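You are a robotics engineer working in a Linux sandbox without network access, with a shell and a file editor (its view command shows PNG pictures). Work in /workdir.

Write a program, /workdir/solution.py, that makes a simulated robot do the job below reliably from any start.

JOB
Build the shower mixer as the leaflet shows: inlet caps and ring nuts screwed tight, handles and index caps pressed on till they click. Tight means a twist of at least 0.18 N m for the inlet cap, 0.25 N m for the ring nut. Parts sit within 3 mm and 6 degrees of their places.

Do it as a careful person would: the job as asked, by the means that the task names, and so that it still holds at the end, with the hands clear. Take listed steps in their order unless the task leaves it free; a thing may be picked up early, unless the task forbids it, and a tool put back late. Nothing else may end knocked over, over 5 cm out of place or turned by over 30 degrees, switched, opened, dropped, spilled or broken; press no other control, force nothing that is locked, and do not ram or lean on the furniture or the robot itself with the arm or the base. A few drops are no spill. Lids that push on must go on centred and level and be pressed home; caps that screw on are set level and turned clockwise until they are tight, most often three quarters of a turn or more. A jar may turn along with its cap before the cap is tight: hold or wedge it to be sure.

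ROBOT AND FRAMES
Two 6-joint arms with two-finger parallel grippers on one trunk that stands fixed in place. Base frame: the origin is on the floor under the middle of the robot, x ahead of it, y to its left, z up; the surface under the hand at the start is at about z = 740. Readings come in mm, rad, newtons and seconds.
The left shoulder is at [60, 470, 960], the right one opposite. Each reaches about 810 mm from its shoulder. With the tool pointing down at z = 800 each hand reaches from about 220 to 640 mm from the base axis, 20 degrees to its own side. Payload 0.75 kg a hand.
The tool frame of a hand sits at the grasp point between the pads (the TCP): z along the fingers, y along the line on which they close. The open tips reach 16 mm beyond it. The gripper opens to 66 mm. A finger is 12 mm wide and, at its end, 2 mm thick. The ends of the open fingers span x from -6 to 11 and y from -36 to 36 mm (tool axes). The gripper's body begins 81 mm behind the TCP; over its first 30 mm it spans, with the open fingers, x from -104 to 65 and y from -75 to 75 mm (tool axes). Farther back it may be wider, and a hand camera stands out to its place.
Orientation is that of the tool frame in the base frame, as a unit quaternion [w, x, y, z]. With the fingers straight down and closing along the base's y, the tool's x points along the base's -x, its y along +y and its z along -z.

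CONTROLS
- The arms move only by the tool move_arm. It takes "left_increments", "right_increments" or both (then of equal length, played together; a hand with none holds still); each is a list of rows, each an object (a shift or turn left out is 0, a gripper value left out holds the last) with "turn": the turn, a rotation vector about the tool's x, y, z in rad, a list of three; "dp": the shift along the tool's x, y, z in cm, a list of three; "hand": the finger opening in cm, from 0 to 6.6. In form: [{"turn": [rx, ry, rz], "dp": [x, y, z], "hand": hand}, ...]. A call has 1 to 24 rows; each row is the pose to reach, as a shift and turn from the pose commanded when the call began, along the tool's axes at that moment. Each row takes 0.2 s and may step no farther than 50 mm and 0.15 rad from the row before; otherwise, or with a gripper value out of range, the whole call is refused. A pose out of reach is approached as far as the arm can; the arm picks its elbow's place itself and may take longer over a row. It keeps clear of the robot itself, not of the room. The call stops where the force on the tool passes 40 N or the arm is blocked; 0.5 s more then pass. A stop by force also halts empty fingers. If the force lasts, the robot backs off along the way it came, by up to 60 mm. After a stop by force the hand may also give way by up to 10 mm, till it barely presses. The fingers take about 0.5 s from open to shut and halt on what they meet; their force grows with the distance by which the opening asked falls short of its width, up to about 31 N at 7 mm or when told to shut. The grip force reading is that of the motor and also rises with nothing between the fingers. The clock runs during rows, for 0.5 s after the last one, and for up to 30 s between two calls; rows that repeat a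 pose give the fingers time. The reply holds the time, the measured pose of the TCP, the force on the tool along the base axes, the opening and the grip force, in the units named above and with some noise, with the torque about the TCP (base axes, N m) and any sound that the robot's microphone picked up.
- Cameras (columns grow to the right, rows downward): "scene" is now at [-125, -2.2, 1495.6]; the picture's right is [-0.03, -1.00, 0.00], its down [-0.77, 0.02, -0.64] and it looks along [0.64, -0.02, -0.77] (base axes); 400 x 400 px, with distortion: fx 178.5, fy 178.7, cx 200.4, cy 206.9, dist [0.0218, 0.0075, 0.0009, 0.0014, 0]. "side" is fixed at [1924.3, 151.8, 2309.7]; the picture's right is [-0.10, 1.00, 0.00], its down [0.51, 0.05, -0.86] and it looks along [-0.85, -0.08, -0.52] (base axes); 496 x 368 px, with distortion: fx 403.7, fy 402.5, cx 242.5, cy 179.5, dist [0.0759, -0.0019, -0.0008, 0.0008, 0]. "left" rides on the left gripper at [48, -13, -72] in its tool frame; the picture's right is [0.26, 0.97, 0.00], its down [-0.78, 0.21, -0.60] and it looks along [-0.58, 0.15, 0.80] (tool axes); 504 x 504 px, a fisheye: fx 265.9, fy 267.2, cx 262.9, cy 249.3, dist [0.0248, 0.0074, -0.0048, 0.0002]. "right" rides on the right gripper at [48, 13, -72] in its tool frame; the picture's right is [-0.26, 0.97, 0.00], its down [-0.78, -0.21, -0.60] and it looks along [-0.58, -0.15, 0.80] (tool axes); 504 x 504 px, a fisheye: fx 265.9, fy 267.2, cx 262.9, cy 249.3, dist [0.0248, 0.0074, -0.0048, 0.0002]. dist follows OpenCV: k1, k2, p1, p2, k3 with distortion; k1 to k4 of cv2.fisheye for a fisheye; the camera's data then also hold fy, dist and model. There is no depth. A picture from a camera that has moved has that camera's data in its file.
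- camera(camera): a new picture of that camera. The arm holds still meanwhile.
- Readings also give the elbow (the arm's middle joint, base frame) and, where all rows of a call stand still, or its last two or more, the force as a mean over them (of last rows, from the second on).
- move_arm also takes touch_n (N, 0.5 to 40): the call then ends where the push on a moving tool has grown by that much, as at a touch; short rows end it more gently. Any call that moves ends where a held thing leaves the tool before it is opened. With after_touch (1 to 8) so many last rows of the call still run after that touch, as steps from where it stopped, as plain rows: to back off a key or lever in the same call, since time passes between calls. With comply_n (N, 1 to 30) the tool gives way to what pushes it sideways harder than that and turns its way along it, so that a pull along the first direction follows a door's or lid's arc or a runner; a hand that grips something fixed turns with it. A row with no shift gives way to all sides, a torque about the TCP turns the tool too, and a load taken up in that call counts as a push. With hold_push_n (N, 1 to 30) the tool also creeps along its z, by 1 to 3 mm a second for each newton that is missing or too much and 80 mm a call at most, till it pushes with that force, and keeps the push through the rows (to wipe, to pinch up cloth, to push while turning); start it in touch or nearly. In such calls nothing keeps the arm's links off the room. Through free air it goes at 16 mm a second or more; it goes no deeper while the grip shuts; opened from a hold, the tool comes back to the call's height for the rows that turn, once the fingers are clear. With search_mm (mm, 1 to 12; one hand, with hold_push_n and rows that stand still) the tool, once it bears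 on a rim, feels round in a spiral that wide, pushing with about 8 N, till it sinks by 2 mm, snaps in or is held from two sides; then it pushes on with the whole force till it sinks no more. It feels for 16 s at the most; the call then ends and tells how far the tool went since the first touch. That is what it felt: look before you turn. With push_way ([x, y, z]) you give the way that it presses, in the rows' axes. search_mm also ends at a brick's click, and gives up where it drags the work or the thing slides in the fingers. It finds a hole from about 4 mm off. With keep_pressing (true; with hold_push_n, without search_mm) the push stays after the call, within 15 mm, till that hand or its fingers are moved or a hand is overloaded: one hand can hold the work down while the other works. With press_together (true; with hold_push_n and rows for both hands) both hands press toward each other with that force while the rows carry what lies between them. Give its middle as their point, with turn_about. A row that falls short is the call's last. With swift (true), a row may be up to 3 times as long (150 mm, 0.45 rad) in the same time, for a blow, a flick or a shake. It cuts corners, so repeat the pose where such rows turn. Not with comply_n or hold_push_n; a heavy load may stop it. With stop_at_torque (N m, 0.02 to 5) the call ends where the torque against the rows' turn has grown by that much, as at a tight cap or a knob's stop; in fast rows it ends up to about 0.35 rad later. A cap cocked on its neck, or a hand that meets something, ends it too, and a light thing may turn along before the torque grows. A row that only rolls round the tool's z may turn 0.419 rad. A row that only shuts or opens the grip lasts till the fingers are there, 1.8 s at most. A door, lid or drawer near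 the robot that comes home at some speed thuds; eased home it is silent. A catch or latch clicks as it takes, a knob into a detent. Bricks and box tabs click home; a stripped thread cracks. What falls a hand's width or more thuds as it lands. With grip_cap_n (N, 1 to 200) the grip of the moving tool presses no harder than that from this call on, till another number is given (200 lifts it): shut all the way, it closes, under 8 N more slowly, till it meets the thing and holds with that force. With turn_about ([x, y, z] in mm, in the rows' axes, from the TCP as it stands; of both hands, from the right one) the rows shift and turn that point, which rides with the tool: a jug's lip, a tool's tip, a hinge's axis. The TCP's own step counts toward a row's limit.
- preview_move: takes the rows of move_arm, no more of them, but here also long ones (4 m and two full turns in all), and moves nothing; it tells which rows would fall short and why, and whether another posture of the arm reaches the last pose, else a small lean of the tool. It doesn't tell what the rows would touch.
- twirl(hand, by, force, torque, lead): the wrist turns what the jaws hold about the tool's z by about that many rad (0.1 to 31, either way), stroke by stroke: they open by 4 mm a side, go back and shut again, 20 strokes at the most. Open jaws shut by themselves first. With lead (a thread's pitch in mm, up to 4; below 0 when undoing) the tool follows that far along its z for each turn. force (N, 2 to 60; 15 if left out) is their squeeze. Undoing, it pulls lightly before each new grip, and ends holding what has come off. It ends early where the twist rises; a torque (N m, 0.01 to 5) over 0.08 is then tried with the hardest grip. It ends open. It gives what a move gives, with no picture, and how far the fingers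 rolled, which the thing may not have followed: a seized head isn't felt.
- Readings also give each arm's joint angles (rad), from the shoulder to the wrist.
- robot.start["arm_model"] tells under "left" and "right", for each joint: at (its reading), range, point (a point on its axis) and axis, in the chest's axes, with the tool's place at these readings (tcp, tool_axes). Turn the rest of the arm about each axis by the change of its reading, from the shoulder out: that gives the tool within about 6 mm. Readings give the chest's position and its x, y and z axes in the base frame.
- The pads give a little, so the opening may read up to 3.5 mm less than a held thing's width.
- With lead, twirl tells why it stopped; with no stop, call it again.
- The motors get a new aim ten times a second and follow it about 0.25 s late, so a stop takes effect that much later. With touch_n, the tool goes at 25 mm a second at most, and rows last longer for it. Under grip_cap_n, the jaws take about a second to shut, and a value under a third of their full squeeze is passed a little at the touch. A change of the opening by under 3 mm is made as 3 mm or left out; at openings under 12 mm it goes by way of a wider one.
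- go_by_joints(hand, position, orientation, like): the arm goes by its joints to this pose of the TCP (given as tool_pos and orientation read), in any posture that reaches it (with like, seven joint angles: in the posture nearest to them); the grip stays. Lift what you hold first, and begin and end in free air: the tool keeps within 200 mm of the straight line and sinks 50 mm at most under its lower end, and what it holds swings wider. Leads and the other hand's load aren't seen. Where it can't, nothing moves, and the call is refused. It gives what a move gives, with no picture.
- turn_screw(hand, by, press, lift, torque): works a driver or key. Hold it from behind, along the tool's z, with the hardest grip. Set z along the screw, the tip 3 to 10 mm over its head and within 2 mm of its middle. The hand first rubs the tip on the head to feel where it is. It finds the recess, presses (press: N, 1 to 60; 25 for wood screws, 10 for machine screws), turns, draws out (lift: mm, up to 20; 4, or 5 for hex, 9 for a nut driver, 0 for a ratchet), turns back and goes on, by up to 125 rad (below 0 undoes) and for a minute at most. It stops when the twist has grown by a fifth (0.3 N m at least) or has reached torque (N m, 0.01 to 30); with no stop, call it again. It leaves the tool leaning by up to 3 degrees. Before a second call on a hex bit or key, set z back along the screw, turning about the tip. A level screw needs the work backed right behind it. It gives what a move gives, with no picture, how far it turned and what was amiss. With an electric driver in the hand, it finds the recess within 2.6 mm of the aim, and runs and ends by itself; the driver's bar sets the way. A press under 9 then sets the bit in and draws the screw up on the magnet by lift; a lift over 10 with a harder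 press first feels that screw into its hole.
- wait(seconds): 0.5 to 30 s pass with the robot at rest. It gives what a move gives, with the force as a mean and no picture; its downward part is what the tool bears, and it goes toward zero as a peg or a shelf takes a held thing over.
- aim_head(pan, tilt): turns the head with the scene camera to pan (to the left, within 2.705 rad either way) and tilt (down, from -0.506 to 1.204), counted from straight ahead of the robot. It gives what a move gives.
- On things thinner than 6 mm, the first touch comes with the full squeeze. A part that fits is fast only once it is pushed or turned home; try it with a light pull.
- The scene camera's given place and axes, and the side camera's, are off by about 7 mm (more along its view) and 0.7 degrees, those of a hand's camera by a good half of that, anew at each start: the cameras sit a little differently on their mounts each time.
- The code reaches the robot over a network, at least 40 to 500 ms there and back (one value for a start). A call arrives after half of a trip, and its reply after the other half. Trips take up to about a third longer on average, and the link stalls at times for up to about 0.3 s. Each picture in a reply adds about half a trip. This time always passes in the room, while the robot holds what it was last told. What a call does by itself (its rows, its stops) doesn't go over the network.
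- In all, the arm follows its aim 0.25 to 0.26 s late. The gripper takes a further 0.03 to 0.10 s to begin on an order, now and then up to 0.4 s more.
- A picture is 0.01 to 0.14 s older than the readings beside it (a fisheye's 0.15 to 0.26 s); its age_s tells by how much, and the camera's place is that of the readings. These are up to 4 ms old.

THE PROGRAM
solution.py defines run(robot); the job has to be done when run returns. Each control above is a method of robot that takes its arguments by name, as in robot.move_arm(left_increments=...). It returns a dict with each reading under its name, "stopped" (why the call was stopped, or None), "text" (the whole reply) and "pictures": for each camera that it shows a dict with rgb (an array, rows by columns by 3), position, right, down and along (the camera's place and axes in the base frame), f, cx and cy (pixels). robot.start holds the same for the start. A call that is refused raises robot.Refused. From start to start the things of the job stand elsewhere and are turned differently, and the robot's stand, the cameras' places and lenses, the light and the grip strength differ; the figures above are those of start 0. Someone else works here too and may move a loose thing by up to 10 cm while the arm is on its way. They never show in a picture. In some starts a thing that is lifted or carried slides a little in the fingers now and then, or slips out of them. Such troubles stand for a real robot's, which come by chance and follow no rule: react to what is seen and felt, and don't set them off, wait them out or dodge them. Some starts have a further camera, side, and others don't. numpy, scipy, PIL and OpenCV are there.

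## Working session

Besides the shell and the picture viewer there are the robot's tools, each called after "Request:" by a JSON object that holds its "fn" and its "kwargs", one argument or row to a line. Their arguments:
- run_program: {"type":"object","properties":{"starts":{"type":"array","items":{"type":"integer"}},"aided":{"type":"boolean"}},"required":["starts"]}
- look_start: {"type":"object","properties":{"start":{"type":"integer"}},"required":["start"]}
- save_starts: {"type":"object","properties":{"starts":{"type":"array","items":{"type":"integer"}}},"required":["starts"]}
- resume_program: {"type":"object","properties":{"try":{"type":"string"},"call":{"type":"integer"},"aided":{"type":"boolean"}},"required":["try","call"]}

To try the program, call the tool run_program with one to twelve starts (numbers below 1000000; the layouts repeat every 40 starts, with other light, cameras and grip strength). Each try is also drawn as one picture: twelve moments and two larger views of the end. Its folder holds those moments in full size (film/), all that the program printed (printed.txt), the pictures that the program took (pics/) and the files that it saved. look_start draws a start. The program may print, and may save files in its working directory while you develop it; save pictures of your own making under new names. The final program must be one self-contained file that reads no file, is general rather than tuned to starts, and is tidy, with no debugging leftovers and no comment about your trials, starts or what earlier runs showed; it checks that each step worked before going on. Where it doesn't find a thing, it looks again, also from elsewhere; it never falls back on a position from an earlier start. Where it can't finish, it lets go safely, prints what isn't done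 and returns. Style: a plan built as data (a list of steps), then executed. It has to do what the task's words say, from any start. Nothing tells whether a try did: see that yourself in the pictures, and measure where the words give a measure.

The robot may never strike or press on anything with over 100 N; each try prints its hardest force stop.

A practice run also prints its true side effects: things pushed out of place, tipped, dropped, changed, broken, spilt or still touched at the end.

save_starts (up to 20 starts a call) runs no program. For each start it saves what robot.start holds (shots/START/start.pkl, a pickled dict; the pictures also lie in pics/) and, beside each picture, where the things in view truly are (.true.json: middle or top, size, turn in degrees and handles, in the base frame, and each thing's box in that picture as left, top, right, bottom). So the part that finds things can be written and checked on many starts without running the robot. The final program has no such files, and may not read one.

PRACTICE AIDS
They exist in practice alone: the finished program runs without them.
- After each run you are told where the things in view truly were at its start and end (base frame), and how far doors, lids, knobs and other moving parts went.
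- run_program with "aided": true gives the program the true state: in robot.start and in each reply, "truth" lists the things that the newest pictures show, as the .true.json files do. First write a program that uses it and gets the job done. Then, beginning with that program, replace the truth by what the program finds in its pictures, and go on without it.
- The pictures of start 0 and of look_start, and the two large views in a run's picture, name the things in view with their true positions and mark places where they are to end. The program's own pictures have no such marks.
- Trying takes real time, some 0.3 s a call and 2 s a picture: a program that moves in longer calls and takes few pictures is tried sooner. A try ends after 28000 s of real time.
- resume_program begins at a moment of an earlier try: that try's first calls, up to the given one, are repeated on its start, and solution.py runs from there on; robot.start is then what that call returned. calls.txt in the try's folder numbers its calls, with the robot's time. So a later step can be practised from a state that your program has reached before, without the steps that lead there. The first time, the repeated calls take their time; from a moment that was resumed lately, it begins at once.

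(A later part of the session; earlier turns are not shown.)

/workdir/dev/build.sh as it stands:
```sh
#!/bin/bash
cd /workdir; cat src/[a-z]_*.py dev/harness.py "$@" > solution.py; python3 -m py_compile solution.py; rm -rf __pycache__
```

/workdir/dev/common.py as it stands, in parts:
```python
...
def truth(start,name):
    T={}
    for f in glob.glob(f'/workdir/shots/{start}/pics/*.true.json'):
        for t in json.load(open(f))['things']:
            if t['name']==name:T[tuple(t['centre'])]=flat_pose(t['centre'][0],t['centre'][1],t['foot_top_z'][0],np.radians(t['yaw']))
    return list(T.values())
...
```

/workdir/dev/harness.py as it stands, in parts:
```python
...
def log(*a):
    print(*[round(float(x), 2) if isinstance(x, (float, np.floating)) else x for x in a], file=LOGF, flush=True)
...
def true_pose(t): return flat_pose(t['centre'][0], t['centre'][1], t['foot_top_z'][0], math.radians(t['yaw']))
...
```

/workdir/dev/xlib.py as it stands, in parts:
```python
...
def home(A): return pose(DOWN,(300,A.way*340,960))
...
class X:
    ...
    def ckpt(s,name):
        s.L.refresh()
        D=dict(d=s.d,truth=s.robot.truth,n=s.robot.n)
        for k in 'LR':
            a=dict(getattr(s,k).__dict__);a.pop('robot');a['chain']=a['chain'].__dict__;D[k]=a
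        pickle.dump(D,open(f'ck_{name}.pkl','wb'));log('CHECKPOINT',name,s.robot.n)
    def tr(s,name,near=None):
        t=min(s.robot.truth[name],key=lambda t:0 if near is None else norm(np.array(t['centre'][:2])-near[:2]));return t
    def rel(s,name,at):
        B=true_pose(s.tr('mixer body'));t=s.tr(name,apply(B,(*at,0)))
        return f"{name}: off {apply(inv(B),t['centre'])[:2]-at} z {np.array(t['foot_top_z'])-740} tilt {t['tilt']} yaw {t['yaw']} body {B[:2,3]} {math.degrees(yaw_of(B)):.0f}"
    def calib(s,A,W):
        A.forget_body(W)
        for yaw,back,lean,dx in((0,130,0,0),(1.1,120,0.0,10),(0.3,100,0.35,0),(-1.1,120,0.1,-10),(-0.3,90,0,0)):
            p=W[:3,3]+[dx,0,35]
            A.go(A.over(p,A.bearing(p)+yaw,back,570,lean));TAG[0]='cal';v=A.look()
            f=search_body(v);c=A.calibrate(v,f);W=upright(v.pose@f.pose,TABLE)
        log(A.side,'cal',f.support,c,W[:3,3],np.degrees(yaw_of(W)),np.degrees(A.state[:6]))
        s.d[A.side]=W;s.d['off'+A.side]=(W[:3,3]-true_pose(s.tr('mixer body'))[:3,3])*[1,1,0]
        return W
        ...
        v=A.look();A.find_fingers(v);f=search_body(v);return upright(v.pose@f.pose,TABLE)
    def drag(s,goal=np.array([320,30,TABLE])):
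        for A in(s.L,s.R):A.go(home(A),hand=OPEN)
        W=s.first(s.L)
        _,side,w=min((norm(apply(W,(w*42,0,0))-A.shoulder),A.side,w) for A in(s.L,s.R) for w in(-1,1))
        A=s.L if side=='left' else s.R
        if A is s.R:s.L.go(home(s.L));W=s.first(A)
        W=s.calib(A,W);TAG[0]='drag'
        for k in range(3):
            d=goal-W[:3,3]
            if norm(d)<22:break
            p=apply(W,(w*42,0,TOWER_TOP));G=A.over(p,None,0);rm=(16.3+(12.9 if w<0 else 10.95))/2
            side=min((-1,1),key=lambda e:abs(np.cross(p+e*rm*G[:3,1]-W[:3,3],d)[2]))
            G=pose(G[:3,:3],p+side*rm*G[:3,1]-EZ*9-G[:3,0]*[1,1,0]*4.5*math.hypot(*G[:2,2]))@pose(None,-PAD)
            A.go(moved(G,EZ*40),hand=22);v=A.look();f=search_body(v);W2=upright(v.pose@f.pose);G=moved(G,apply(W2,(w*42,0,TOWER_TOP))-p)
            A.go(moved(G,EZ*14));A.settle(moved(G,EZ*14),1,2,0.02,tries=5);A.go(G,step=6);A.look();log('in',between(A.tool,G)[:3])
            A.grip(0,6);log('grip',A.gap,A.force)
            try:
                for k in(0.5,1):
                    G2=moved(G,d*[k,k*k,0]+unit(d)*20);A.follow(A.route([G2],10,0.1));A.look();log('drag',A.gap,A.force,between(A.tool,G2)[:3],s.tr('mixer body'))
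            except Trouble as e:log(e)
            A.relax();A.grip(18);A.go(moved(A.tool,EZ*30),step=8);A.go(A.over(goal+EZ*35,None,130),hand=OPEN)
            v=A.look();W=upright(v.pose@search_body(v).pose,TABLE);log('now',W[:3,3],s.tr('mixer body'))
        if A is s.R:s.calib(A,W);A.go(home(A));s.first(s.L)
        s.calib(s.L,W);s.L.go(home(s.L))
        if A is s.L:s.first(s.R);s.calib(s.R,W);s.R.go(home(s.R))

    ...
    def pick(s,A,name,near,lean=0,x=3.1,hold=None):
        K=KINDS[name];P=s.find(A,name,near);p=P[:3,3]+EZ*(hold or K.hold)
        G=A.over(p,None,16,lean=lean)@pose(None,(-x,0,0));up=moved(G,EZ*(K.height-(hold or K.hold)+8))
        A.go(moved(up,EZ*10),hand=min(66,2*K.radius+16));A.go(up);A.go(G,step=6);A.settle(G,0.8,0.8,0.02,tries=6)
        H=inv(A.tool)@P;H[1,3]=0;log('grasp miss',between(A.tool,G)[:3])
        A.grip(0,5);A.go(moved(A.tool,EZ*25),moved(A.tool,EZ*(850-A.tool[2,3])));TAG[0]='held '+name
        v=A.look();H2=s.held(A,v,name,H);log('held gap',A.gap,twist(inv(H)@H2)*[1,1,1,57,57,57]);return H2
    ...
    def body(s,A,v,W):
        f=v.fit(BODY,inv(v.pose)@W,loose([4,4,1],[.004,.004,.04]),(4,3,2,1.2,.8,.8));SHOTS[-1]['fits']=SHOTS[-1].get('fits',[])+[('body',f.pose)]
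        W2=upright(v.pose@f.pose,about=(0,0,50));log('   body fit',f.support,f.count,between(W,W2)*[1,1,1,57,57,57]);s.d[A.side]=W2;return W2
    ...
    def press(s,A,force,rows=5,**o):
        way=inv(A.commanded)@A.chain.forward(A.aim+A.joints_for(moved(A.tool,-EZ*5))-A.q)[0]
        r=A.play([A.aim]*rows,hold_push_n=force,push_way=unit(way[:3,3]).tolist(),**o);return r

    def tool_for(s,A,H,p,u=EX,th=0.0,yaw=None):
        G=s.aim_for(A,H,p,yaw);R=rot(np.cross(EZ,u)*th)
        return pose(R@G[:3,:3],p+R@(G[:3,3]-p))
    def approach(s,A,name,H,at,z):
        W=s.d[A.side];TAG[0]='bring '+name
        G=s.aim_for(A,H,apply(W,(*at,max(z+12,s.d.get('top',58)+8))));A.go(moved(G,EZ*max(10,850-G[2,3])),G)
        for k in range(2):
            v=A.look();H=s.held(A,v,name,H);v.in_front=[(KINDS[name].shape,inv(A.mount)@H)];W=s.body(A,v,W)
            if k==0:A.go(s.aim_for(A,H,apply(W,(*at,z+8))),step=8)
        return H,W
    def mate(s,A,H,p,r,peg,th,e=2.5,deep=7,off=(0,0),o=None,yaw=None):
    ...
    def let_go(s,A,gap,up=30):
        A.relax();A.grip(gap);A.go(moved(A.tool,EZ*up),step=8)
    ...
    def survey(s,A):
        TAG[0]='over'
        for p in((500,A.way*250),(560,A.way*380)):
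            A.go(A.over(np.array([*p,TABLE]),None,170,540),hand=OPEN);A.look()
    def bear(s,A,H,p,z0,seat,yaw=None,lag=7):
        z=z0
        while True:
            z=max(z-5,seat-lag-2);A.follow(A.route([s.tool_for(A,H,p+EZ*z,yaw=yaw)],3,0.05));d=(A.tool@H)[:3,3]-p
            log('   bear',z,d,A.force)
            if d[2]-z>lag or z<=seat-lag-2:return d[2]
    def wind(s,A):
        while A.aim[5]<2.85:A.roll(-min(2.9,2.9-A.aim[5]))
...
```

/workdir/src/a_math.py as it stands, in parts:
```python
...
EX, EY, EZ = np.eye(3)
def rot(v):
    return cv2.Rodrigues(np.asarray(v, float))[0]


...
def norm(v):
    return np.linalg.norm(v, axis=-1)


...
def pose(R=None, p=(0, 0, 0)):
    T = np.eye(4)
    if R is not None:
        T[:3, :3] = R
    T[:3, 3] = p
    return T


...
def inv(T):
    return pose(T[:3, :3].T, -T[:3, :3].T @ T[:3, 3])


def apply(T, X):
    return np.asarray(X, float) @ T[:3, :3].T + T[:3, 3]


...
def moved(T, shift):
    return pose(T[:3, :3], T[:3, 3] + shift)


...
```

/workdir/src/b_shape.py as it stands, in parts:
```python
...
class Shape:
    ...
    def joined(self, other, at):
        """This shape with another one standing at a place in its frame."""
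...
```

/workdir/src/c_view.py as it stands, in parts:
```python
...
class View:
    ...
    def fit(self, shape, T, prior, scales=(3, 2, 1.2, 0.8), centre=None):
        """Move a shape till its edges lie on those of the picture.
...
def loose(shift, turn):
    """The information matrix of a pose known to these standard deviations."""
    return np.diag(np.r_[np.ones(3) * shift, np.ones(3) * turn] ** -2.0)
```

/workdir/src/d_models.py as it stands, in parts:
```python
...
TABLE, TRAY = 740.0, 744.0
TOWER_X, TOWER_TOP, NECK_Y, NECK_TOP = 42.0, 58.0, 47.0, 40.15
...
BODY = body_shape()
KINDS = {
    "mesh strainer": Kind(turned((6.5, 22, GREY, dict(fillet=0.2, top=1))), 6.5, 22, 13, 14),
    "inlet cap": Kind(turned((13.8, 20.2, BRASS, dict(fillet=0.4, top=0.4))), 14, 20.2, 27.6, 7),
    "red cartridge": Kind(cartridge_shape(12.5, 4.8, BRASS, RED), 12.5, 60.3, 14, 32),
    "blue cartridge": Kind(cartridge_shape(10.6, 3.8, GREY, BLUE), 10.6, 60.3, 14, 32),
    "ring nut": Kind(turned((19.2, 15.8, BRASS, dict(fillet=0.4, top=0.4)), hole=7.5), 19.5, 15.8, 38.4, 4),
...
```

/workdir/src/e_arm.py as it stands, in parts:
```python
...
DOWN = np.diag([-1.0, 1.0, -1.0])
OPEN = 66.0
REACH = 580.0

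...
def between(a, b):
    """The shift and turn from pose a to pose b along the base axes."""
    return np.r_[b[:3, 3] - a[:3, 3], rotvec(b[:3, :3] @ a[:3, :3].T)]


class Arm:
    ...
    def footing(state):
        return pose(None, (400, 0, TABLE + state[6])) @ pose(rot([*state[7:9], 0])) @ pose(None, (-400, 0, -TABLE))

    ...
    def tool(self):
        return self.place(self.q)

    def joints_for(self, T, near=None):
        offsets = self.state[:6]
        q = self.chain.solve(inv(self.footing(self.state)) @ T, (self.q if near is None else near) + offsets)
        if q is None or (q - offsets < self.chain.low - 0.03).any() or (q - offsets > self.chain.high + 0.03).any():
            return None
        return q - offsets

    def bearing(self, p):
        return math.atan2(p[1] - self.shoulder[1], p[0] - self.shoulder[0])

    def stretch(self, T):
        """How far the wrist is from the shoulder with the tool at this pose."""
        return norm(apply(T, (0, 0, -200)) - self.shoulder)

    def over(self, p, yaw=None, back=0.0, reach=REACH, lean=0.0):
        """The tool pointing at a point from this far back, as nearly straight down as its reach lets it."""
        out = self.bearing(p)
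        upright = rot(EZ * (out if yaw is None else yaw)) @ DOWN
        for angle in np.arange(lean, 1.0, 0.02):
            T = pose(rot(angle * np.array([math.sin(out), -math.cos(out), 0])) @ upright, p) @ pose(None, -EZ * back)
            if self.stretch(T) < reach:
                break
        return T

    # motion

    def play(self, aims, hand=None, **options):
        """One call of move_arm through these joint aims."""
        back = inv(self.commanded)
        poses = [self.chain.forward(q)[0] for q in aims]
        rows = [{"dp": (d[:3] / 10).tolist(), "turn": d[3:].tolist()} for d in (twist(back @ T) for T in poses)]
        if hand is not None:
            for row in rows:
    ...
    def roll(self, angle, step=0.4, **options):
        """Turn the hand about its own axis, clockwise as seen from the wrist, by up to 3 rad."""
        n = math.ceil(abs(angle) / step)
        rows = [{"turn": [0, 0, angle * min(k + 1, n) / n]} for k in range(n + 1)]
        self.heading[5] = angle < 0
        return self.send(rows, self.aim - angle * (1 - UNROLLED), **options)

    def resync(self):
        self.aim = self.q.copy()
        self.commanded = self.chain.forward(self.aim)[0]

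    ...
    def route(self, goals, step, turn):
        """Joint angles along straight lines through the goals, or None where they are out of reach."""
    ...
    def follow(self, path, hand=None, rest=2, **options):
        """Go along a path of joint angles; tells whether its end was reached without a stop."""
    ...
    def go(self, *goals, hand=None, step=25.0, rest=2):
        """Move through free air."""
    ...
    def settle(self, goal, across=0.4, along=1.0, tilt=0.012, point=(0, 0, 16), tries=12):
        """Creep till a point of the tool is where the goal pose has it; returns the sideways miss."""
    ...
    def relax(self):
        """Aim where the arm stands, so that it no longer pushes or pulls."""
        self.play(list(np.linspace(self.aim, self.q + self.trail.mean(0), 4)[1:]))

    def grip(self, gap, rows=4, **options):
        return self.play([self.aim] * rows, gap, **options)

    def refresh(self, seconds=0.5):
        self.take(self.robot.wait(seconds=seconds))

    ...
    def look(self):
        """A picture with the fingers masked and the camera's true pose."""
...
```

View /workdir/dev/m.png

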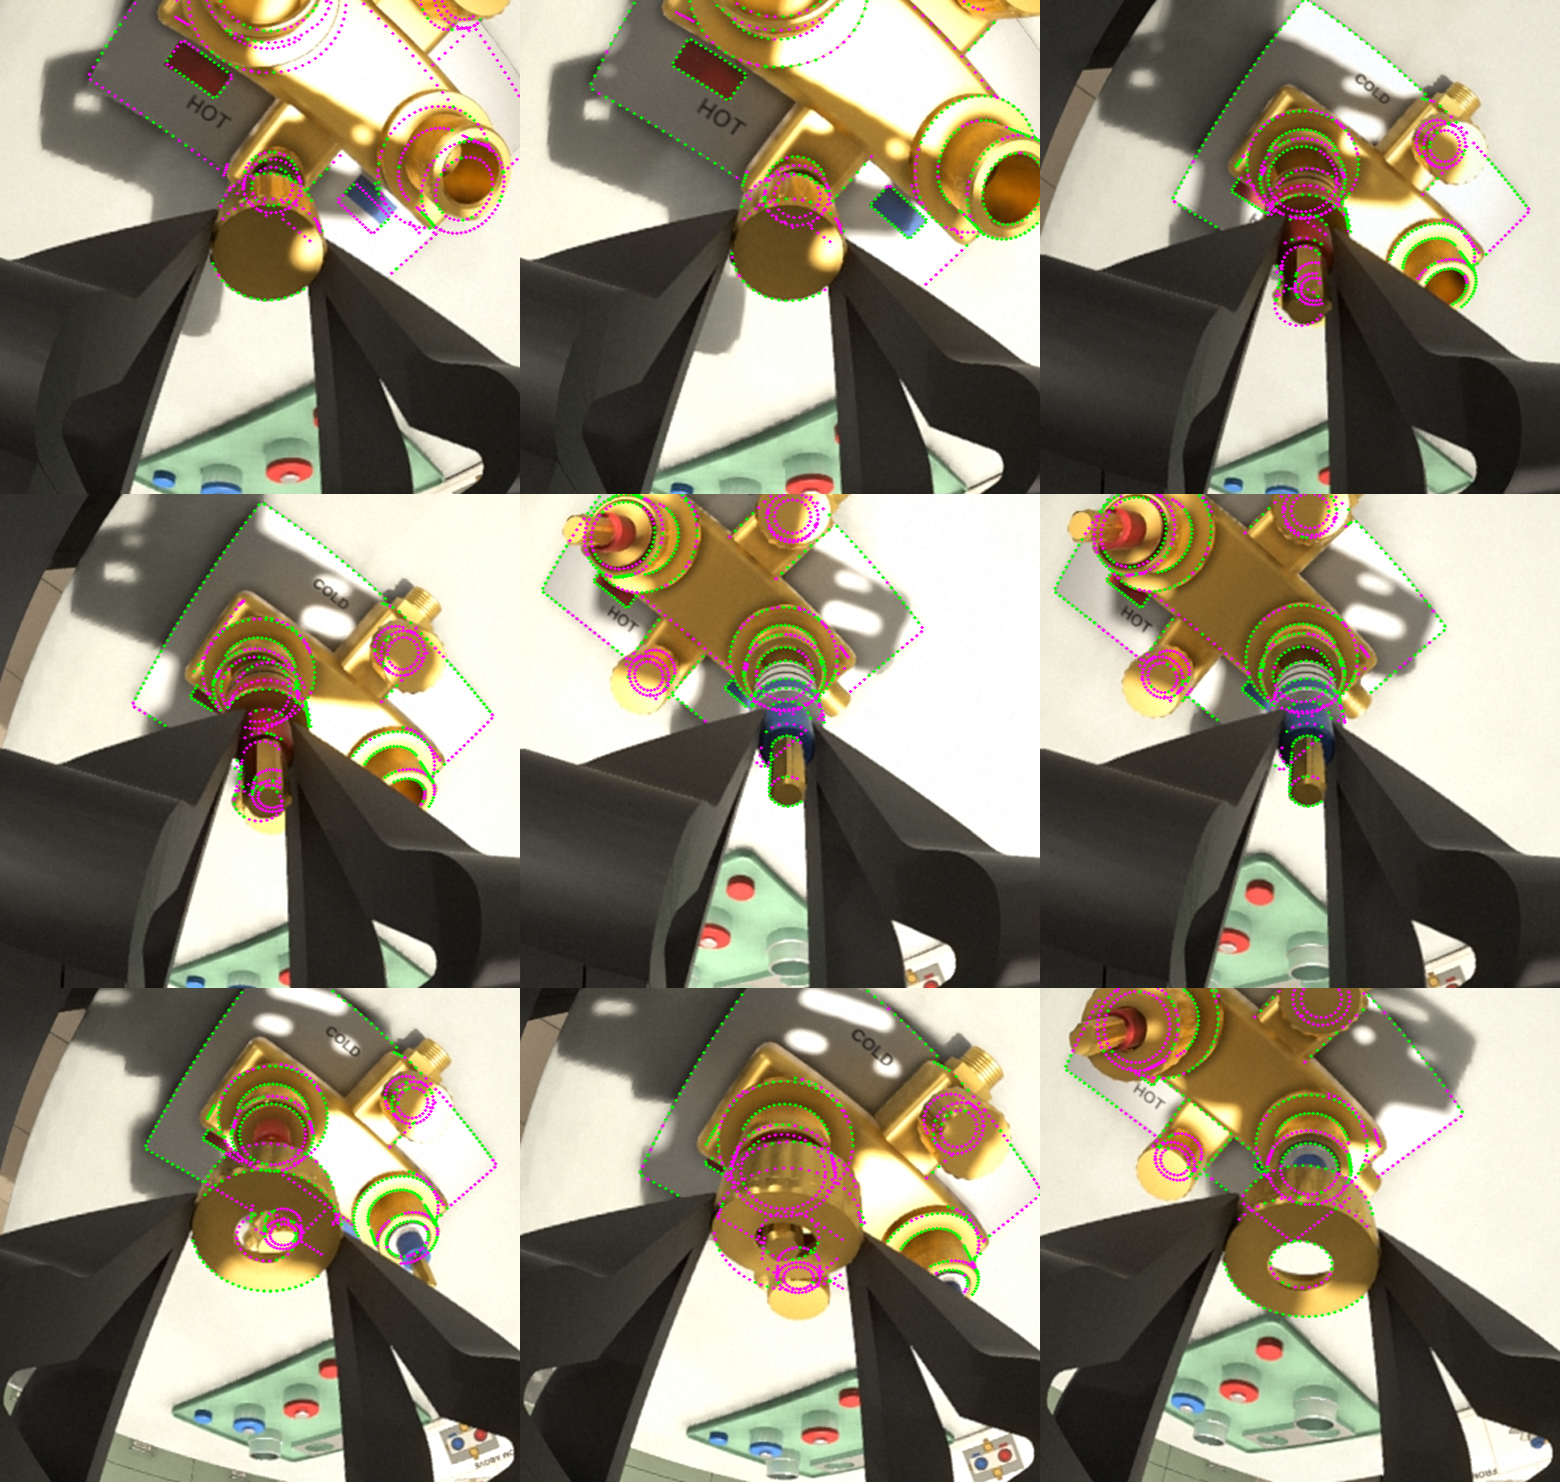

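```bash
cd /workdir && python3 - <<'E'
s=open('src/e_arm.py').read()
old=s[s.index("    def over(self"):s.index("    # motion")]
new='''    def over(self, p, swing=0.0, back=0.0, reach=REACH, lean=0.0):
        """The tool pointing at a point from this far back, swung round from the arm's own bearing and
        leaning about its closing axis no more than its reach asks for."""
        upright = pose(rot(EZ * (self.bearing(p) + swing)) @ DOWN, p)
        for angle in np.arange(lean, 1.0, 0.02):
            T = upright @ pose(rot(-EY * angle * np.sign(math.cos(swing)))) @ pose(None, -EZ * back)
            if self.stretch(T) < reach:
                break
        return T

'''
s=s.replace(old,new).replace("REACH = 580.0","REACH = 550.0")
open('src/e_arm.py','w').write(s)
s=open('dev/xlib.py').read()
s=s.replace("A.over(p,A.bearing(p)+yaw,back,570,lean)","A.over(p,yaw*(1 if A.stretch(A.over(p,0,back,999))<590 else 0.6),back,575,lean)").replace(",None,",",0,").replace("pose(0,","pose(None,")
s=s.replace("G=A.over(p,0,0);rm","G=A.over(p,0,0,570);rm").replace("goal=np.array([320,30,TABLE])","goal=np.array([303,18,TABLE])")
s=s.replace("f=v.fit(BODY,inv(v.pose)@W,loose([4,4,1],[.004,.004,.04]),(4,3,2,1.2,.8,.8))","f=v.fit(s.asm(),inv(v.pose)@W,loose([4,4,1],[.004,.004,.04]),(8,6,4,3,2,1.2,.8,.8))")
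s+='''    def asm(s):
        S=BODY
        for n,at in s.d.get('on',[]):S=S.joined(KINDS[n].shape,np.array(at,float))
        return S
    def on(s,n,at,z):s.d['on']=s.d.get('on',[])+[(n,(*at,z))]
    def screw2(s,A,n,p,torque,at,hold):
        K=KINDS[n];TAG[0]='screw';c=pose(None,(-3,0,-16));q0=A.joints_for(A.over(p+EZ*hold,0,16,620));total=0
        def T(r,z=0):return pose(rot(EZ*(A.bearing(p)+r))@DOWN,p+EZ*(hold+z))@c
        for stroke in range(6):
            A.go(T(A.q[5]),step=4,hand=K.width+16);s.wind(A);A.go(T(2.8));A.settle(T(2.8),0.9,1.2,0.02,tries=10);log('regrip',between(A.tool,T(2.8))[:3])
            A.grip(0,4);r=2.8
            while r>-2.7:
                path=[A.joints_for(T(r,-1.5))]
                for a in np.arange(r-0.1,max(r-1.95,-2.85),-0.1):path.append(A.joints_for(T(a,-1.5),path[-1]))
                ok=A.follow(path,rest=1,stop_at_torque=0.15);r=a if ok else A.q[5]-(path[0][5]-r)
                log('   roll',total+2.8-r,A.moment[2],A.gap,between(T(r),A.tool)[:3])
                if not ok:
                    A.look();log(s.rel(n,at))
                    for k in range(9):
                        A.roll(0.025);m=A.moment[2];A.refresh();log('   tight',A.q[5]*1e3,(A.q[5]-A.aim[5])*1e3,m,A.reply[A.side+'_moment'][2],A.gap,between(T(r),A.tool)[:3])
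                        if m>torque or A.gap<K.width-4:break
                    A.look();log(s.rel(n,at))
                    if m>0.2 or A.gap<K.width-4:return True
                    r-=0.22
            total+=2.8-r;A.relax();A.grip(K.width+16,3)
'''
open('dev/xlib.py','w').write(s)
E
cat > dev/x8.py <<'E'
def nearest(x,n):
    B=true_pose(x.tr('mixer body'))[:3,3]
    return np.array(max(x.robot.truth[n],key=lambda t:norm(t['centre']-B))['centre'])
def set_on(x,A,n,at,z,r,peg,th,e,seat,lean=0):
    H=x.pick(A,n,nearest(x,n),lean)
    for k in range(4):
        H,W=x.approach(A,n,H,at,z);p=apply(W,(*at,z))
        x.mate(A,H,p,r,peg,th,e,8);TAG[0]='mated';A.look();log(x.rel(n,at))
        d=x.bear(A,H,p,-6,seat-z,lag=6)
        if d<-2.5:break
        A.follow(A.route([x.tool_for(A,H,p+EZ*12)],4,0.05))
    TAG[0]='seated';A.look();log(x.rel(n,at));return H,p,d
def off(x,A,n,at,z):
    x.let_go(A,min(66,KINDS[n].width+14),40);TAG[0]='done';A.look();log('DONE',x.rel(n,at));x.on(n,at,z)
def main(robot):
    x=X(robot);x.drag();x.survey(x.R);x.R.go(home(x.R));A=x.L;x.survey(A);x.ckpt('dragged')
    for n,at,r in(('red cartridge',(-42,0),12.5),('blue cartridge',(42,0),10.6)):
        set_on(x,A,n,at,TOWER_TOP,r,True,0.11,2.5,30);off(x,A,n,at,30)
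    x.ckpt('cartridges');x.d['top']=92;n='ring nut'
    for at in((-42,0),(42,0)):
        H,p,d=set_on(x,A,n,at,TOWER_TOP,16.5,False,0.07,1.5,48)
        if at[0]<0:
            A.relax();A.grip(54);x.screw2(A,n,p-EZ*8,0.45,at,3)
            A.relax();a0=A.aim.copy()
            for j,st in enumerate((.006,.008,.012,.02,.02)):
                TAG[0]='K%d'%j
                for k in(-1,0,1,2,0):A.play([a0+np.eye(6)[j]*st*k]*2)
        off(x,A,n,at,47 if at[0]<0 else 51)
    A.go(moved(A.tool,EZ*60),home(A));x.ckpt('nuts');A=x.R;n='chrome sleeve'
    for at,z in(((-42,0),63),((42,0),67)):
        set_on(x,A,n,at,z,20,False,0.09,2.5,37,0.22);off(x,A,n,at,37.15)
    x.ckpt('sleeves')
    for n,m,at in(('red handle','red index cap',(-42,0)),('blue handle','blue index cap',(42,0))):
        H,p,d=set_on(x,A,n,at,90.3,4.5,False,0.14,2,60,0.22);x.ckpt(n[:3]+'h')
        for f in(8,14,20,26):
            x.press(A,f,8);A.look();log('press',f,(A.tool@H)[:3,3]-p,A.force,x.rel(n,at))
        A.resync();off(x,A,n,at,x.tr(n)['foot_top_z'][0]-740)
    x.ckpt('handles')
E
dev/build.sh dev/xlib.py dev/x8.py
```

```text
(no output)
```

Request:
{"fn": "run_program", "kwargs": {
  "starts": [3,8,21,30],
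  "aided": true
}}

```text
start 3: the program ran to its end; ended at 621 s after 428 calls; force stops 0; side effects: sv sleeve0 is still touched; picture: runs/016_start3/film.png
truly, at the start (base frame, mm): mixer body middle [565.0, -39.0, 769.0], turned 154.0 degrees; mesh strainer middle [465.0, 365.0, 755.0], turned -90.0 degrees; red cartridge middle [539.0, 284.0, 774.0], turned 75.0 degrees; chrome sleeve middle [536.0, -230.0, 762.0], turned -94.0 degrees; mesh strainer middle [465.0, 310.0, 755.0], turned -90.0 degrees; blue cartridge middle [511.0, 240.0, 774.0], turned 160.0 degrees; chrome sleeve middle [526.0, -393.0, 762.0], turned -94.0 degrees; cover plate middle [614.0, -317.0, 749.0], turned -94.0 degrees; inlet cap middle [465.0, 255.0, 754.0], turned -90.0 degrees; ring nut middle [625.0, 325.0, 752.0], turned -90.0 degrees; red handle middle [457.0, -267.0, 759.0], turned -94.0 degrees; red index cap middle [432.0, -207.0, 749.0], turned -94.0 degrees; inlet cap middle [465.0, 193.0, 754.0], turned -90.0 degrees; ring nut middle [625.0, 235.0, 752.0], turned -90.0 degrees; blue handle middle [452.0, -347.0, 759.0], turned -94.0 degrees; blue index cap middle [420.0, -403.0, 749.0], turned -94.0 degrees
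truly, at the end (base frame, mm): mixer body middle [301.0, 38.0, 769.0], turned 159.0 degrees; mesh strainer middle [479.0, 365.0, 755.0], turned -91.0 degrees; red cartridge middle [340.0, 22.0, 800.0], turned 46.0 degrees; chrome sleeve middle [197.0, 41.0, 769.0], turned 132.0 degrees; mesh strainer middle [478.0, 310.0, 755.0], turned -91.0 degrees; blue cartridge middle [539.0, 193.0, 755.0], turned -17.0 degrees; chrome sleeve middle [343.0, 21.0, 794.0], turned -49.0 degrees; cover plate middle [617.0, -319.0, 749.0], turned -93.0 degrees; inlet cap middle [477.0, 255.0, 754.0], turned -91.0 degrees; ring nut middle [649.0, 129.0, 755.0], turned 53.0 degrees; red handle middle [339.0, 22.0, 830.0], turned -50.0 degrees; red index cap middle [433.0, -210.0, 749.0], turned -93.0 degrees; inlet cap middle [476.0, 193.0, 754.0], turned -91.0 degrees; ring nut middle [198.0, 46.0, 751.0], turned 34.0 degrees; blue handle middle [259.0, 49.0, 813.0], turned -41.0 degrees; blue index cap middle [423.0, -407.0, 749.0], turned -92.0 degrees

start 8: the program ran to its end; ended at 469 s after 290 calls; force stops 4, the hardest at 40 N; side effects: sv flow is still touched; picture: runs/016_start8/film.png
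truly, at the start (base frame, mm): mixer body middle [553.0, -66.0, 769.0], turned 138.0 degrees; red cartridge middle [496.0, 285.0, 774.0], turned -133.0 degrees; chrome sleeve middle [547.0, -273.0, 762.0], turned -93.0 degrees; blue cartridge middle [556.0, 248.0, 774.0], turned -2.0 degrees; chrome sleeve middle [537.0, -437.0, 762.0], turned -93.0 degrees; cover plate middle [625.0, -360.0, 749.0], turned -93.0 degrees; inlet cap middle [460.0, 219.0, 754.0], turned -89.0 degrees; ring nut middle [619.0, 292.0, 752.0], turned -89.0 degrees; red handle middle [468.0, -311.0, 759.0], turned -93.0 degrees; red index cap middle [443.0, -251.0, 749.0], turned -93.0 degrees; inlet cap middle [461.0, 157.0, 754.0], turned -89.0 degrees; ring nut middle [621.0, 202.0, 752.0], turned -89.0 degrees; blue handle middle [463.0, -391.0, 759.0], turned -93.0 degrees; blue index cap middle [432.0, -447.0, 749.0], turned -93.0 degrees; trim tray middle [537.0, -355.0, 746.0], turned -93.0 degrees; cartridge tray middle [545.0, 245.0, 746.0], turned -89.0 degrees
truly, at the end (base frame, mm): mixer body middle [306.0, 12.0, 769.0], turned 144.0 degrees; red cartridge middle [340.0, -12.0, 800.0], turned -167.0 degrees; chrome sleeve middle [547.0, -273.0, 762.0], turned -93.0 degrees; blue cartridge middle [272.0, 36.0, 801.0], turned -35.0 degrees; chrome sleeve middle [537.0, -437.0, 762.0], turned -93.0 degrees; cover plate middle [625.0, -360.0, 749.0], turned -93.0 degrees; inlet cap middle [470.0, 213.0, 754.0], turned -91.0 degrees; ring nut middle [341.0, -12.0, 795.0], turned -158.0 degrees; red handle middle [468.0, -311.0, 759.0], turned -93.0 degrees; red index cap middle [443.0, -251.0, 749.0], turned -93.0 degrees; inlet cap middle [470.0, 151.0, 754.0], turned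 -91.0 degrees; ring nut middle [296.0, 0.0, 778.0], turned -152.0 degrees; blue handle middle [463.0, -391.0, 759.0], turned -93.0 degrees; blue index cap middle [432.0, -447.0, 749.0], turned -93.0 degrees; trim tray middle [537.0, -355.0, 746.0], turned -93.0 degrees; cartridge tray middle [555.0, 236.0, 746.0], turned -91.0 degrees
                                ~~~~~~~~^^^^^^^^^^^^^^^^^^^^^^^^^^^^^^^^
  File "solution.py", line 748, in settle
    raise Trouble(f"the {self.side} arm was stopped: {self.reply['stopped']}")
<run_path>.Trouble: the left arm was stopped: stopped in row 2 (left hand): the force on the tool passed its limit at 40 N (the readings are from after the stop); the commanded pose is now the measured one

start 21: the program ran to its end; ended at 486 s after 283 calls; force stops 1, the hardest at 50 N; side effects: sv flow is still touched; picture: runs/016_start21/film.png
truly, at the start (base frame, mm): mixer body middle [545.0, -35.0, 769.0], turned 30.0 degrees; mesh strainer middle [509.0, 349.0, 755.0], turned -90.0 degrees; red cartridge middle [589.0, 310.0, 774.0], turned -90.0 degrees; chrome sleeve middle [604.0, -254.0, 762.0], turned -90.0 degrees; mesh strainer middle [509.0, 294.0, 755.0], turned -90.0 degrees; blue cartridge middle [551.0, 238.0, 774.0], turned 23.0 degrees; chrome sleeve middle [605.0, -418.0, 762.0], turned -90.0 degrees; cover plate middle [688.0, -336.0, 749.0], turned -90.0 degrees; inlet cap middle [510.0, 239.0, 754.0], turned -90.0 degrees; ring nut middle [669.0, 311.0, 752.0], turned -90.0 degrees; red handle middle [527.0, -296.0, 759.0], turned -90.0 degrees; red index cap middle [499.0, -239.0, 749.0], turned -90.0 degrees; inlet cap middle [510.0, 177.0, 754.0], turned -90.0 degrees; ring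 nut middle [670.0, 221.0, 752.0], turned -90.0 degrees; blue handle middle [528.0, -376.0, 759.0], turned -90.0 degrees; blue index cap middle [500.0, -435.0, 749.0], turned -90.0 degrees
truly, at the end (base frame, mm): mixer body middle [308.0, 6.0, 769.0], turned 14.0 degrees; red cartridge middle [267.0, -4.0, 800.0], turned -147.0 degrees; chrome sleeve middle [604.0, -254.0, 762.0], turned -90.0 degrees; blue cartridge middle [349.0, 15.0, 801.0], turned -9.0 degrees; chrome sleeve middle [605.0, -418.0, 762.0], turned -90.0 degrees; cover plate middle [688.0, -336.0, 749.0], turned -90.0 degrees; inlet cap middle [522.0, 238.0, 754.0], turned -91.0 degrees; ring nut middle [267.0, -4.0, 795.0], turned -172.0 degrees; red handle middle [527.0, -296.0, 759.0], turned -90.0 degrees; red index cap middle [499.0, -239.0, 749.0], turned -90.0 degrees; inlet cap middle [521.0, 176.0, 754.0], turned -91.0 degrees; ring nut middle [701.0, 208.0, 752.0], turned -96.0 degrees; blue handle middle [528.0, -376.0, 759.0], turned -90.0 degrees; blue index cap middle [500.0, -435.0, 749.0], turned -90.0 degrees; cartridge tray middle [607.0, 262.0, 746.0], turned -91.0 degrees; trim tray middle [600.0, -336.0, 746.0], turned -90.0 degrees
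at,z+8))),step=8)
            ~~~~^^^^^^^^^^^^^^^^^^^^^^^^^^^^^^^^^^^^^^^^^^
  File "solution.py", line 726, in go
    raise Trouble(f"the {self.side} arm was stopped: {self.reply['stopped']}")
<run_path>.Trouble: the left arm was stopped: stopped in row 6 (left hand): the force on the tool passed its limit at 50 N (the readings are from after the stop); the commanded pose is now the measured one

start 30: the program ran to its end; ended at 841 s after 521 calls; force stops 1, the hardest at 40 N; side effects: none; picture: runs/016_start30/film.png
truly, at the start (base frame, mm): mixer body middle [561.0, 26.0, 769.0], turned 78.0 degrees; red cartridge middle [503.0, 367.0, 774.0], turned -15.0 degrees; chrome sleeve middle [551.0, -209.0, 762.0], turned -94.0 degrees; mesh strainer middle [465.0, 360.0, 755.0], turned -90.0 degrees; blue cartridge middle [550.0, 389.0, 774.0], turned -145.0 degrees; chrome sleeve middle [540.0, -372.0, 762.0], turned -94.0 degrees; cover plate middle [628.0, -296.0, 749.0], turned -94.0 degrees; inlet cap middle [465.0, 305.0, 754.0], turned -90.0 degrees; ring nut middle [625.0, 375.0, 752.0], turned -90.0 degrees; red handle middle [471.0, -246.0, 759.0], turned -94.0 degrees; red index cap middle [447.0, -186.0, 749.0], turned -94.0 degrees; inlet cap middle [465.0, 243.0, 754.0], turned -90.0 degrees; ring nut middle [625.0, 285.0, 752.0], turned -90.0 degrees; blue handle middle [466.0, -325.0, 759.0], turned -94.0 degrees; blue index cap middle [434.0, -381.0, 749.0], turned -94.0 degrees; trim tray middle [540.0, -290.0, 746.0], turned -94.0 degrees
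truly, at the end (base frame, mm): mixer body middle [303.0, 56.0, 769.0], turned 137.0 degrees; mesh strainer middle [479.0, 413.0, 755.0], turned -91.0 degrees; red cartridge middle [334.0, 28.0, 800.0], turned -66.0 degrees; chrome sleeve middle [380.0, 258.0, 768.0], turned 63.0 degrees; mesh strainer middle [478.0, 358.0, 755.0], turned -91.0 degrees; blue cartridge middle [272.0, 85.0, 800.0], turned 160.0 degrees; chrome sleeve middle [334.0, 27.0, 794.0], turned -54.0 degrees; cover plate middle [637.0, -297.0, 749.0], turned -93.0 degrees; inlet cap middle [477.0, 303.0, 754.0], turned -91.0 degrees; ring nut middle [334.0, 28.0, 795.0], turned -165.0 degrees; red handle middle [334.0, 28.0, 829.0], turned -60.0 degrees; red index cap middle [455.0, -188.0, 749.0], turned -93.0 degrees; inlet cap middle [476.0, 241.0, 754.0], turned -91.0 degrees; ring nut middle [377.0, 255.0, 760.0], turned -50.0 degrees; blue handle middle [313.0, 83.0, 787.0], turned 77.0 degrees; blue index cap middle [443.0, -382.0, 749.0], turned -93.0 degrees
```

```bash
cd /workdir; sed -n '/CHECKPOINT dragged/,$p' runs/016_start3/log.txt | grep -v 'held fit\|body fit' | cut -c1-200
```

```text
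CHECKPOINT dragged 68
find red cartridge 0.82 0.78 [543.8  277.5  743.91]
grasp miss [ 1.19 -0.55  2.21]
held gap 23.8 [ 0.37 -0.49  1.94 -1.37 -0.69 -0.  ]
   mate [2.39 0.07 4.05] [ 1.79  0.14 -1.57] [ 1.65  0.33 -3.64] [-10.2  15.7  -0.2]
red cartridge: off [-1.   1.2] z [ 48. 111.] tilt 5 yaw 44.0 body [312.  16.] 164
   bear -11 [ 1.   -1.16 -8.24] [ 3.  -3.2  4.9]
   bear -16 [ 1.38 -1.13 -9.01] [ 0.6 -0.7  8.6]
red cartridge: off [-1.   1.2] z [ 43. 106.] tilt 5 yaw 44.0 body [312.  16.] 164
DONE red cartridge: off [ 0.52 -0.45] z [30. 91.] tilt 0 yaw 46.0 body [312.  16.] 164
find blue cartridge 0.27 0.26 [524.16 202.38 743.08]
grasp miss [-0.23  0.16  0.37]
held gap 0.0 [ 1.06  0.08  0.18 -0.2  -0.37  0.  ]
   mate [3.38 0.35 2.55] [-3.12  0.04 -6.66] [-1.72  0.99 -7.61] [-6.5 12.7  0. ]
blue cartridge: off [-201.53 -230.92] z [ 3. 26.] tilt 90 yaw -15.0 body [312.  16.] 164
   bear -11 [  0.11   1.95 -10.02] [-5.6 12.2  2.1]
   bear -16 [  0.99   0.64 -15.67] [-6.5 11.2  1.9]
   bear -21 [  1.73   0.5  -20.99] [ 1.7 -2.9  4.1]
   bear -26 [  1.48   1.32 -24.79] [ 1.5 -2.7  3.5]
   bear -31 [  2.12   0.03 -29.67] [-3.2 11.2  3.4]
   bear -36 [  1.48   1.7  -36.26] [0.6 1.6 3.4]
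blue cartridge: off [-201.53 -230.92] z [ 3. 26.] tilt 90 yaw -15.0 body [312.  16.] 164
DONE blue cartridge: off [-192.81 -234.74] z [ 3. 26.] tilt 90 yaw -15.0 body [307.  25.] 160
CHECKPOINT cartridges 136
find ring nut 0.9 0.79 [630.1  318.18 744.63]
grasp miss [0.55 1.42 0.69]
held gap 37.7 [-0.23  0.04  1.19  1.05  0.11  0.  ]
   mate [-3.54  3.88  3.46] [0.99 0.79 1.08] [ 2.31 -0.34  0.57] [-8.6 15.6  8.9]
ring nut: off [-14.1    5.38] z [ 62. 108.] tilt 59 yaw -142.0 body [303.  32.] 158
   bear -11 [ 1.08 -2.17  0.58] [-2.7  6.2 14.2]
   mate [-1.38 -0.64  3.96] [ 0.21 -0.4  -5.19] [ 0.75 -0.56 -7.25] [-7.9 12.   3.4]
ring nut: off [-6.11  4.29] z [ 56. 102.] tilt 57 yaw -142.0 body [303.  32.] 158
   bear -11 [ 0.5  -1.84 -7.53] [-0.3  2.4  6.7]
   bear -16 [ 1.08 -2.83 -7.79] [-2.   1.6 11.9]
ring nut: off [-7.79  5.77] z [ 56. 102.] tilt 57 yaw -142.0 body [303.  32.] 158
regrip [ 0.43 -0.01  0.18]
   roll 1.9 0.05 34.8 [-1.07 -1.19 -0.37]
   roll 3.8 0.03 34.6 [-0.66 -0.55  0.17]
   roll 5.6 0.09 34.6 [-0.1  -0.7  -0.53]
regrip [ 0.63 -0.06 -0.25]
   call 203 move_arm {'stop_at_torque': 0.15} | stopped in row 3 (left hand): the torque grew by the amount asked; the commanded pose is now the measured one
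   roll 5.7 -0.2 31.7 [-0.11 -1.48  0.57]
ring nut: off [-4.08  7.27] z [ 57. 105.] tilt 59 yaw -111.0 body [303.  32.] 158
   tight 2689.92 28.98 0.12 0.09 31.7 [-0.12 -1.46  0.53]
ring nut: off [-4.08  7.27] z [ 57. 105.] tilt 59 yaw -111.0 body [303.  32.] 158
DONE ring nut: off [-241.59 -212.76] z [-3. 33.] tilt 156 yaw 60.0 body [301.  38.] 159
find ring nut 0.94 0.87 [630.24 227.89 744.53]
grasp miss [-0.55 -0.21  0.12]
held gap 35.5 [-0.11  0.13  0.12 -0.09 -0.1   0.  ]
   mate [-0.64  0.53  5.21] [ 4.16  0.56 -1.11] [ 4.4   1.06 -1.97] [-2.9  8.3  7.4]
ring nut: off [-8.97 11.61] z [48. 78.] tilt 15 yaw -132.0 body [301.  38.] 159
   bear -11 [ 4.13 -3.53 -4.84] [2.  0.1 9.5]
ring nut: off [-11.19  11.83] z [34. 80.] tilt 42 yaw -137.0 body [301.  38.] 159
DONE ring nut: off [-9.32 12.54] z [30. 81.] tilt 50 yaw -139.0 body [301.  38.] 159
CHECKPOINT nuts 270
find chrome sleeve 0.94 0.71 [ 528.6  -394.04  744.32]
grasp miss [0.43 0.01 1.01]
held gap 43.7 [-0.2   1.22 -0.15  1.6  -0.05  0.  ]
   mate [-2.66  0.19  3.77] [ 0.78  2.99 -3.2 ] [ 0.24  2.83 -5.02] [-12.1 -16.8   3.2]
chrome sleeve: off [-5.03 -3.06] z [57. 93.] tilt 1 yaw -44.0 body [301.  38.] 159
   bear -11 [-3.54  3.04 -6.71] [-2.6  0.   8.1]
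   bear -16 [ -3.24   2.53 -14.84] [0.4 4.4 4.6]
   bear -21 [ -3.36   1.57 -19.49] [-0.4  2.6  4.9]
   bear -26 [ -3.44   1.46 -24.07] [-4.6 -2.7  8.2]
   bear -31 [ -3.47   2.07 -24.36] [-5.8 -5.9 13.4]
chrome sleeve: off [-3.16 -2.34] z [35. 77.] tilt 5 yaw -44.0 body [301.  38.] 159
DONE chrome sleeve: off [-2.59 -1.05] z [36. 72.] tilt 0 yaw -44.0 body [301.  38.] 159
find chrome sleeve 0.88 0.72 [ 538.82 -230.03  744.18]
grasp miss [0.21 0.77 1.6 ]
held gap 43.7 [-0.49  0.87  0.81  1.22  0.1   0.  ]
   mate [-1.8  -0.36  4.97] [ 1.76 -1.91 -6.69] [ 0.82 -3.14 -7.24] [ -6.2 -14.3   1.1]
chrome sleeve: off [-9.61 18.86] z [57. 95.] tilt 2 yaw -52.0 body [301.  38.] 159
   bear -11 [ 3.23 -0.11 -7.28] [ 0.4 -1.3  8.2]
   bear -16 [ 3.83  2.4  -7.72] [ 3.   4.1 13.3]
chrome sleeve: off [-8.89 16.99] z [56. 95.] tilt 3 yaw -52.0 body [301.  38.] 159
DONE chrome sleeve: off [56.17 34.47] z [ 2. 56.] tilt 17 yaw 132.0 body [301.  38.] 159
CHECKPOINT sleeves 338
find red handle 0.98 0.86 [ 460.26 -267.13  743.73]
grasp miss [-0.36 -0.63  0.34]
held gap 38.6 [ 0.1   0.22  0.83  0.35  0.23 -0.  ]
   mate [-2.16  0.1   2.01] [ 0.21  1.21 -3.62] [-0.23  1.76 -8.36] [-10.3 -16.   -0.1]
red handle: off [-1.29 -1.62] z [ 79. 111.] tilt 1 yaw -60.0 body [301.  38.] 159
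   bear -11 [ -1.65   0.32 -11.1 ] [-0.1  1.5  4.8]
   bear -16 [ -1.73   0.31 -12.59] [-2.9 -3.8  7.3]
   bear -21 [ -1.78   1.35 -12.99] [-3.6 -1.5 15.4]
red handle: off [-0.36 -1.26] z [ 74. 107.] tilt 2 yaw -60.0 body [301.  38.] 159
CHECKPOINT redh 367
press 8 [ -1.77   1.57 -12.96] [-4.  -3.1 10.1] red handle: off [-0.94 -2.56] z [ 73. 107.] tilt 3 yaw -60.0 body [301.  38.] 159
press 14 [ -1.5    1.97 -13.18] [-5.8 -7.4 15.6] red handle: off [-0.94 -2.56] z [ 73. 107.] tilt 3 yaw -60.0 body [301.  38.] 159
press 20 [  0.56   5.28 -17.04] [-3.5 -4.4 16.4] red handle: off [-0.94 -2.56] z [ 73. 107.] tilt 4 yaw -53.0 body [301.  38.] 159
press 26 [  2.79   9.04 -24.93] [-6.2 -7.8 24.3] red handle: off [-0.94 -2.56] z [ 73. 107.] tilt 3 yaw -50.0 body [301.  38.] 159
DONE red handle: off [0.79 1.32] z [ 74. 105.] tilt 0 yaw -50.0 body [301.  38.] 159
find blue handle 0.96 0.82 [ 455.08 -346.82  743.93]
grasp miss [2.24 0.79 7.85]
held gap 37.2 [-1.25  3.78  1.9  -0.47  0.07 -0.  ]
   mate [ -5.34   0.45 -10.62] [ -6.79  -0.11 -29.91] [ -6.17  -0.1  -29.88] [ -5.7 -13.5   0.9]
blue handle: off [-0.78 12.61] z [58. 90.] tilt 2 yaw -42.0 body [301.  38.] 159
   bear -11 [ -1.87  -5.84 -29.67] [ 3.2  6.4 -2.3]
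   bear -16 [ -1.38  -2.81 -29.07] [ 0.9 -0.3 -1.6]
   bear -21 [ -1.76  -2.84 -30.29] [ 4.7 10.8  4.8]
   bear -26 [ -1.11   0.04 -30.35] [3.6 4.8 3.2]
   bear -31 [ -0.97   0.56 -30.76] [ -6.9 -13.6  20.1]
   bear -36 [ -0.43   1.73 -31.78] [-0.6 -2.1 24.1]
   bear -38.3 [  0.06   2.74 -35.19] [-3.1 -6.  21.5]
blue handle: off [0.79 5.72] z [58. 89.] tilt 0 yaw -42.0 body [301.  38.] 159
CHECKPOINT bluh 415
press 8 [ -0.61   1.64 -35.34] [-2.8 -7.5 10.3] blue handle: off [0.44 6.65] z [58. 89.] tilt 0 yaw -42.0 body [301.  38.] 159
press 14 [ -0.49   1.78 -35.38] [ 0.  -0.2 18. ] blue handle: off [0.44 6.65] z [58. 89.] tilt 0 yaw -42.0 body [301.  38.] 159
press 20 [  0.15   3.27 -35.69] [-1.  -3.2 21.5] blue handle: off [0.79 5.72] z [58. 89.] tilt 0 yaw -42.0 body [301.  38.] 159
press 26 [  1.36   6.36 -46.73] [-1.7 -5.2 25.3] blue handle: off [0.79 5.72] z [58. 89.] tilt 0 yaw -41.0 body [301.  38.] 159
DONE blue handle: off [1.15 4.78] z [58. 89.] tilt 0 yaw -41.0 body [301.  38.] 159
CHECKPOINT handles 428
```

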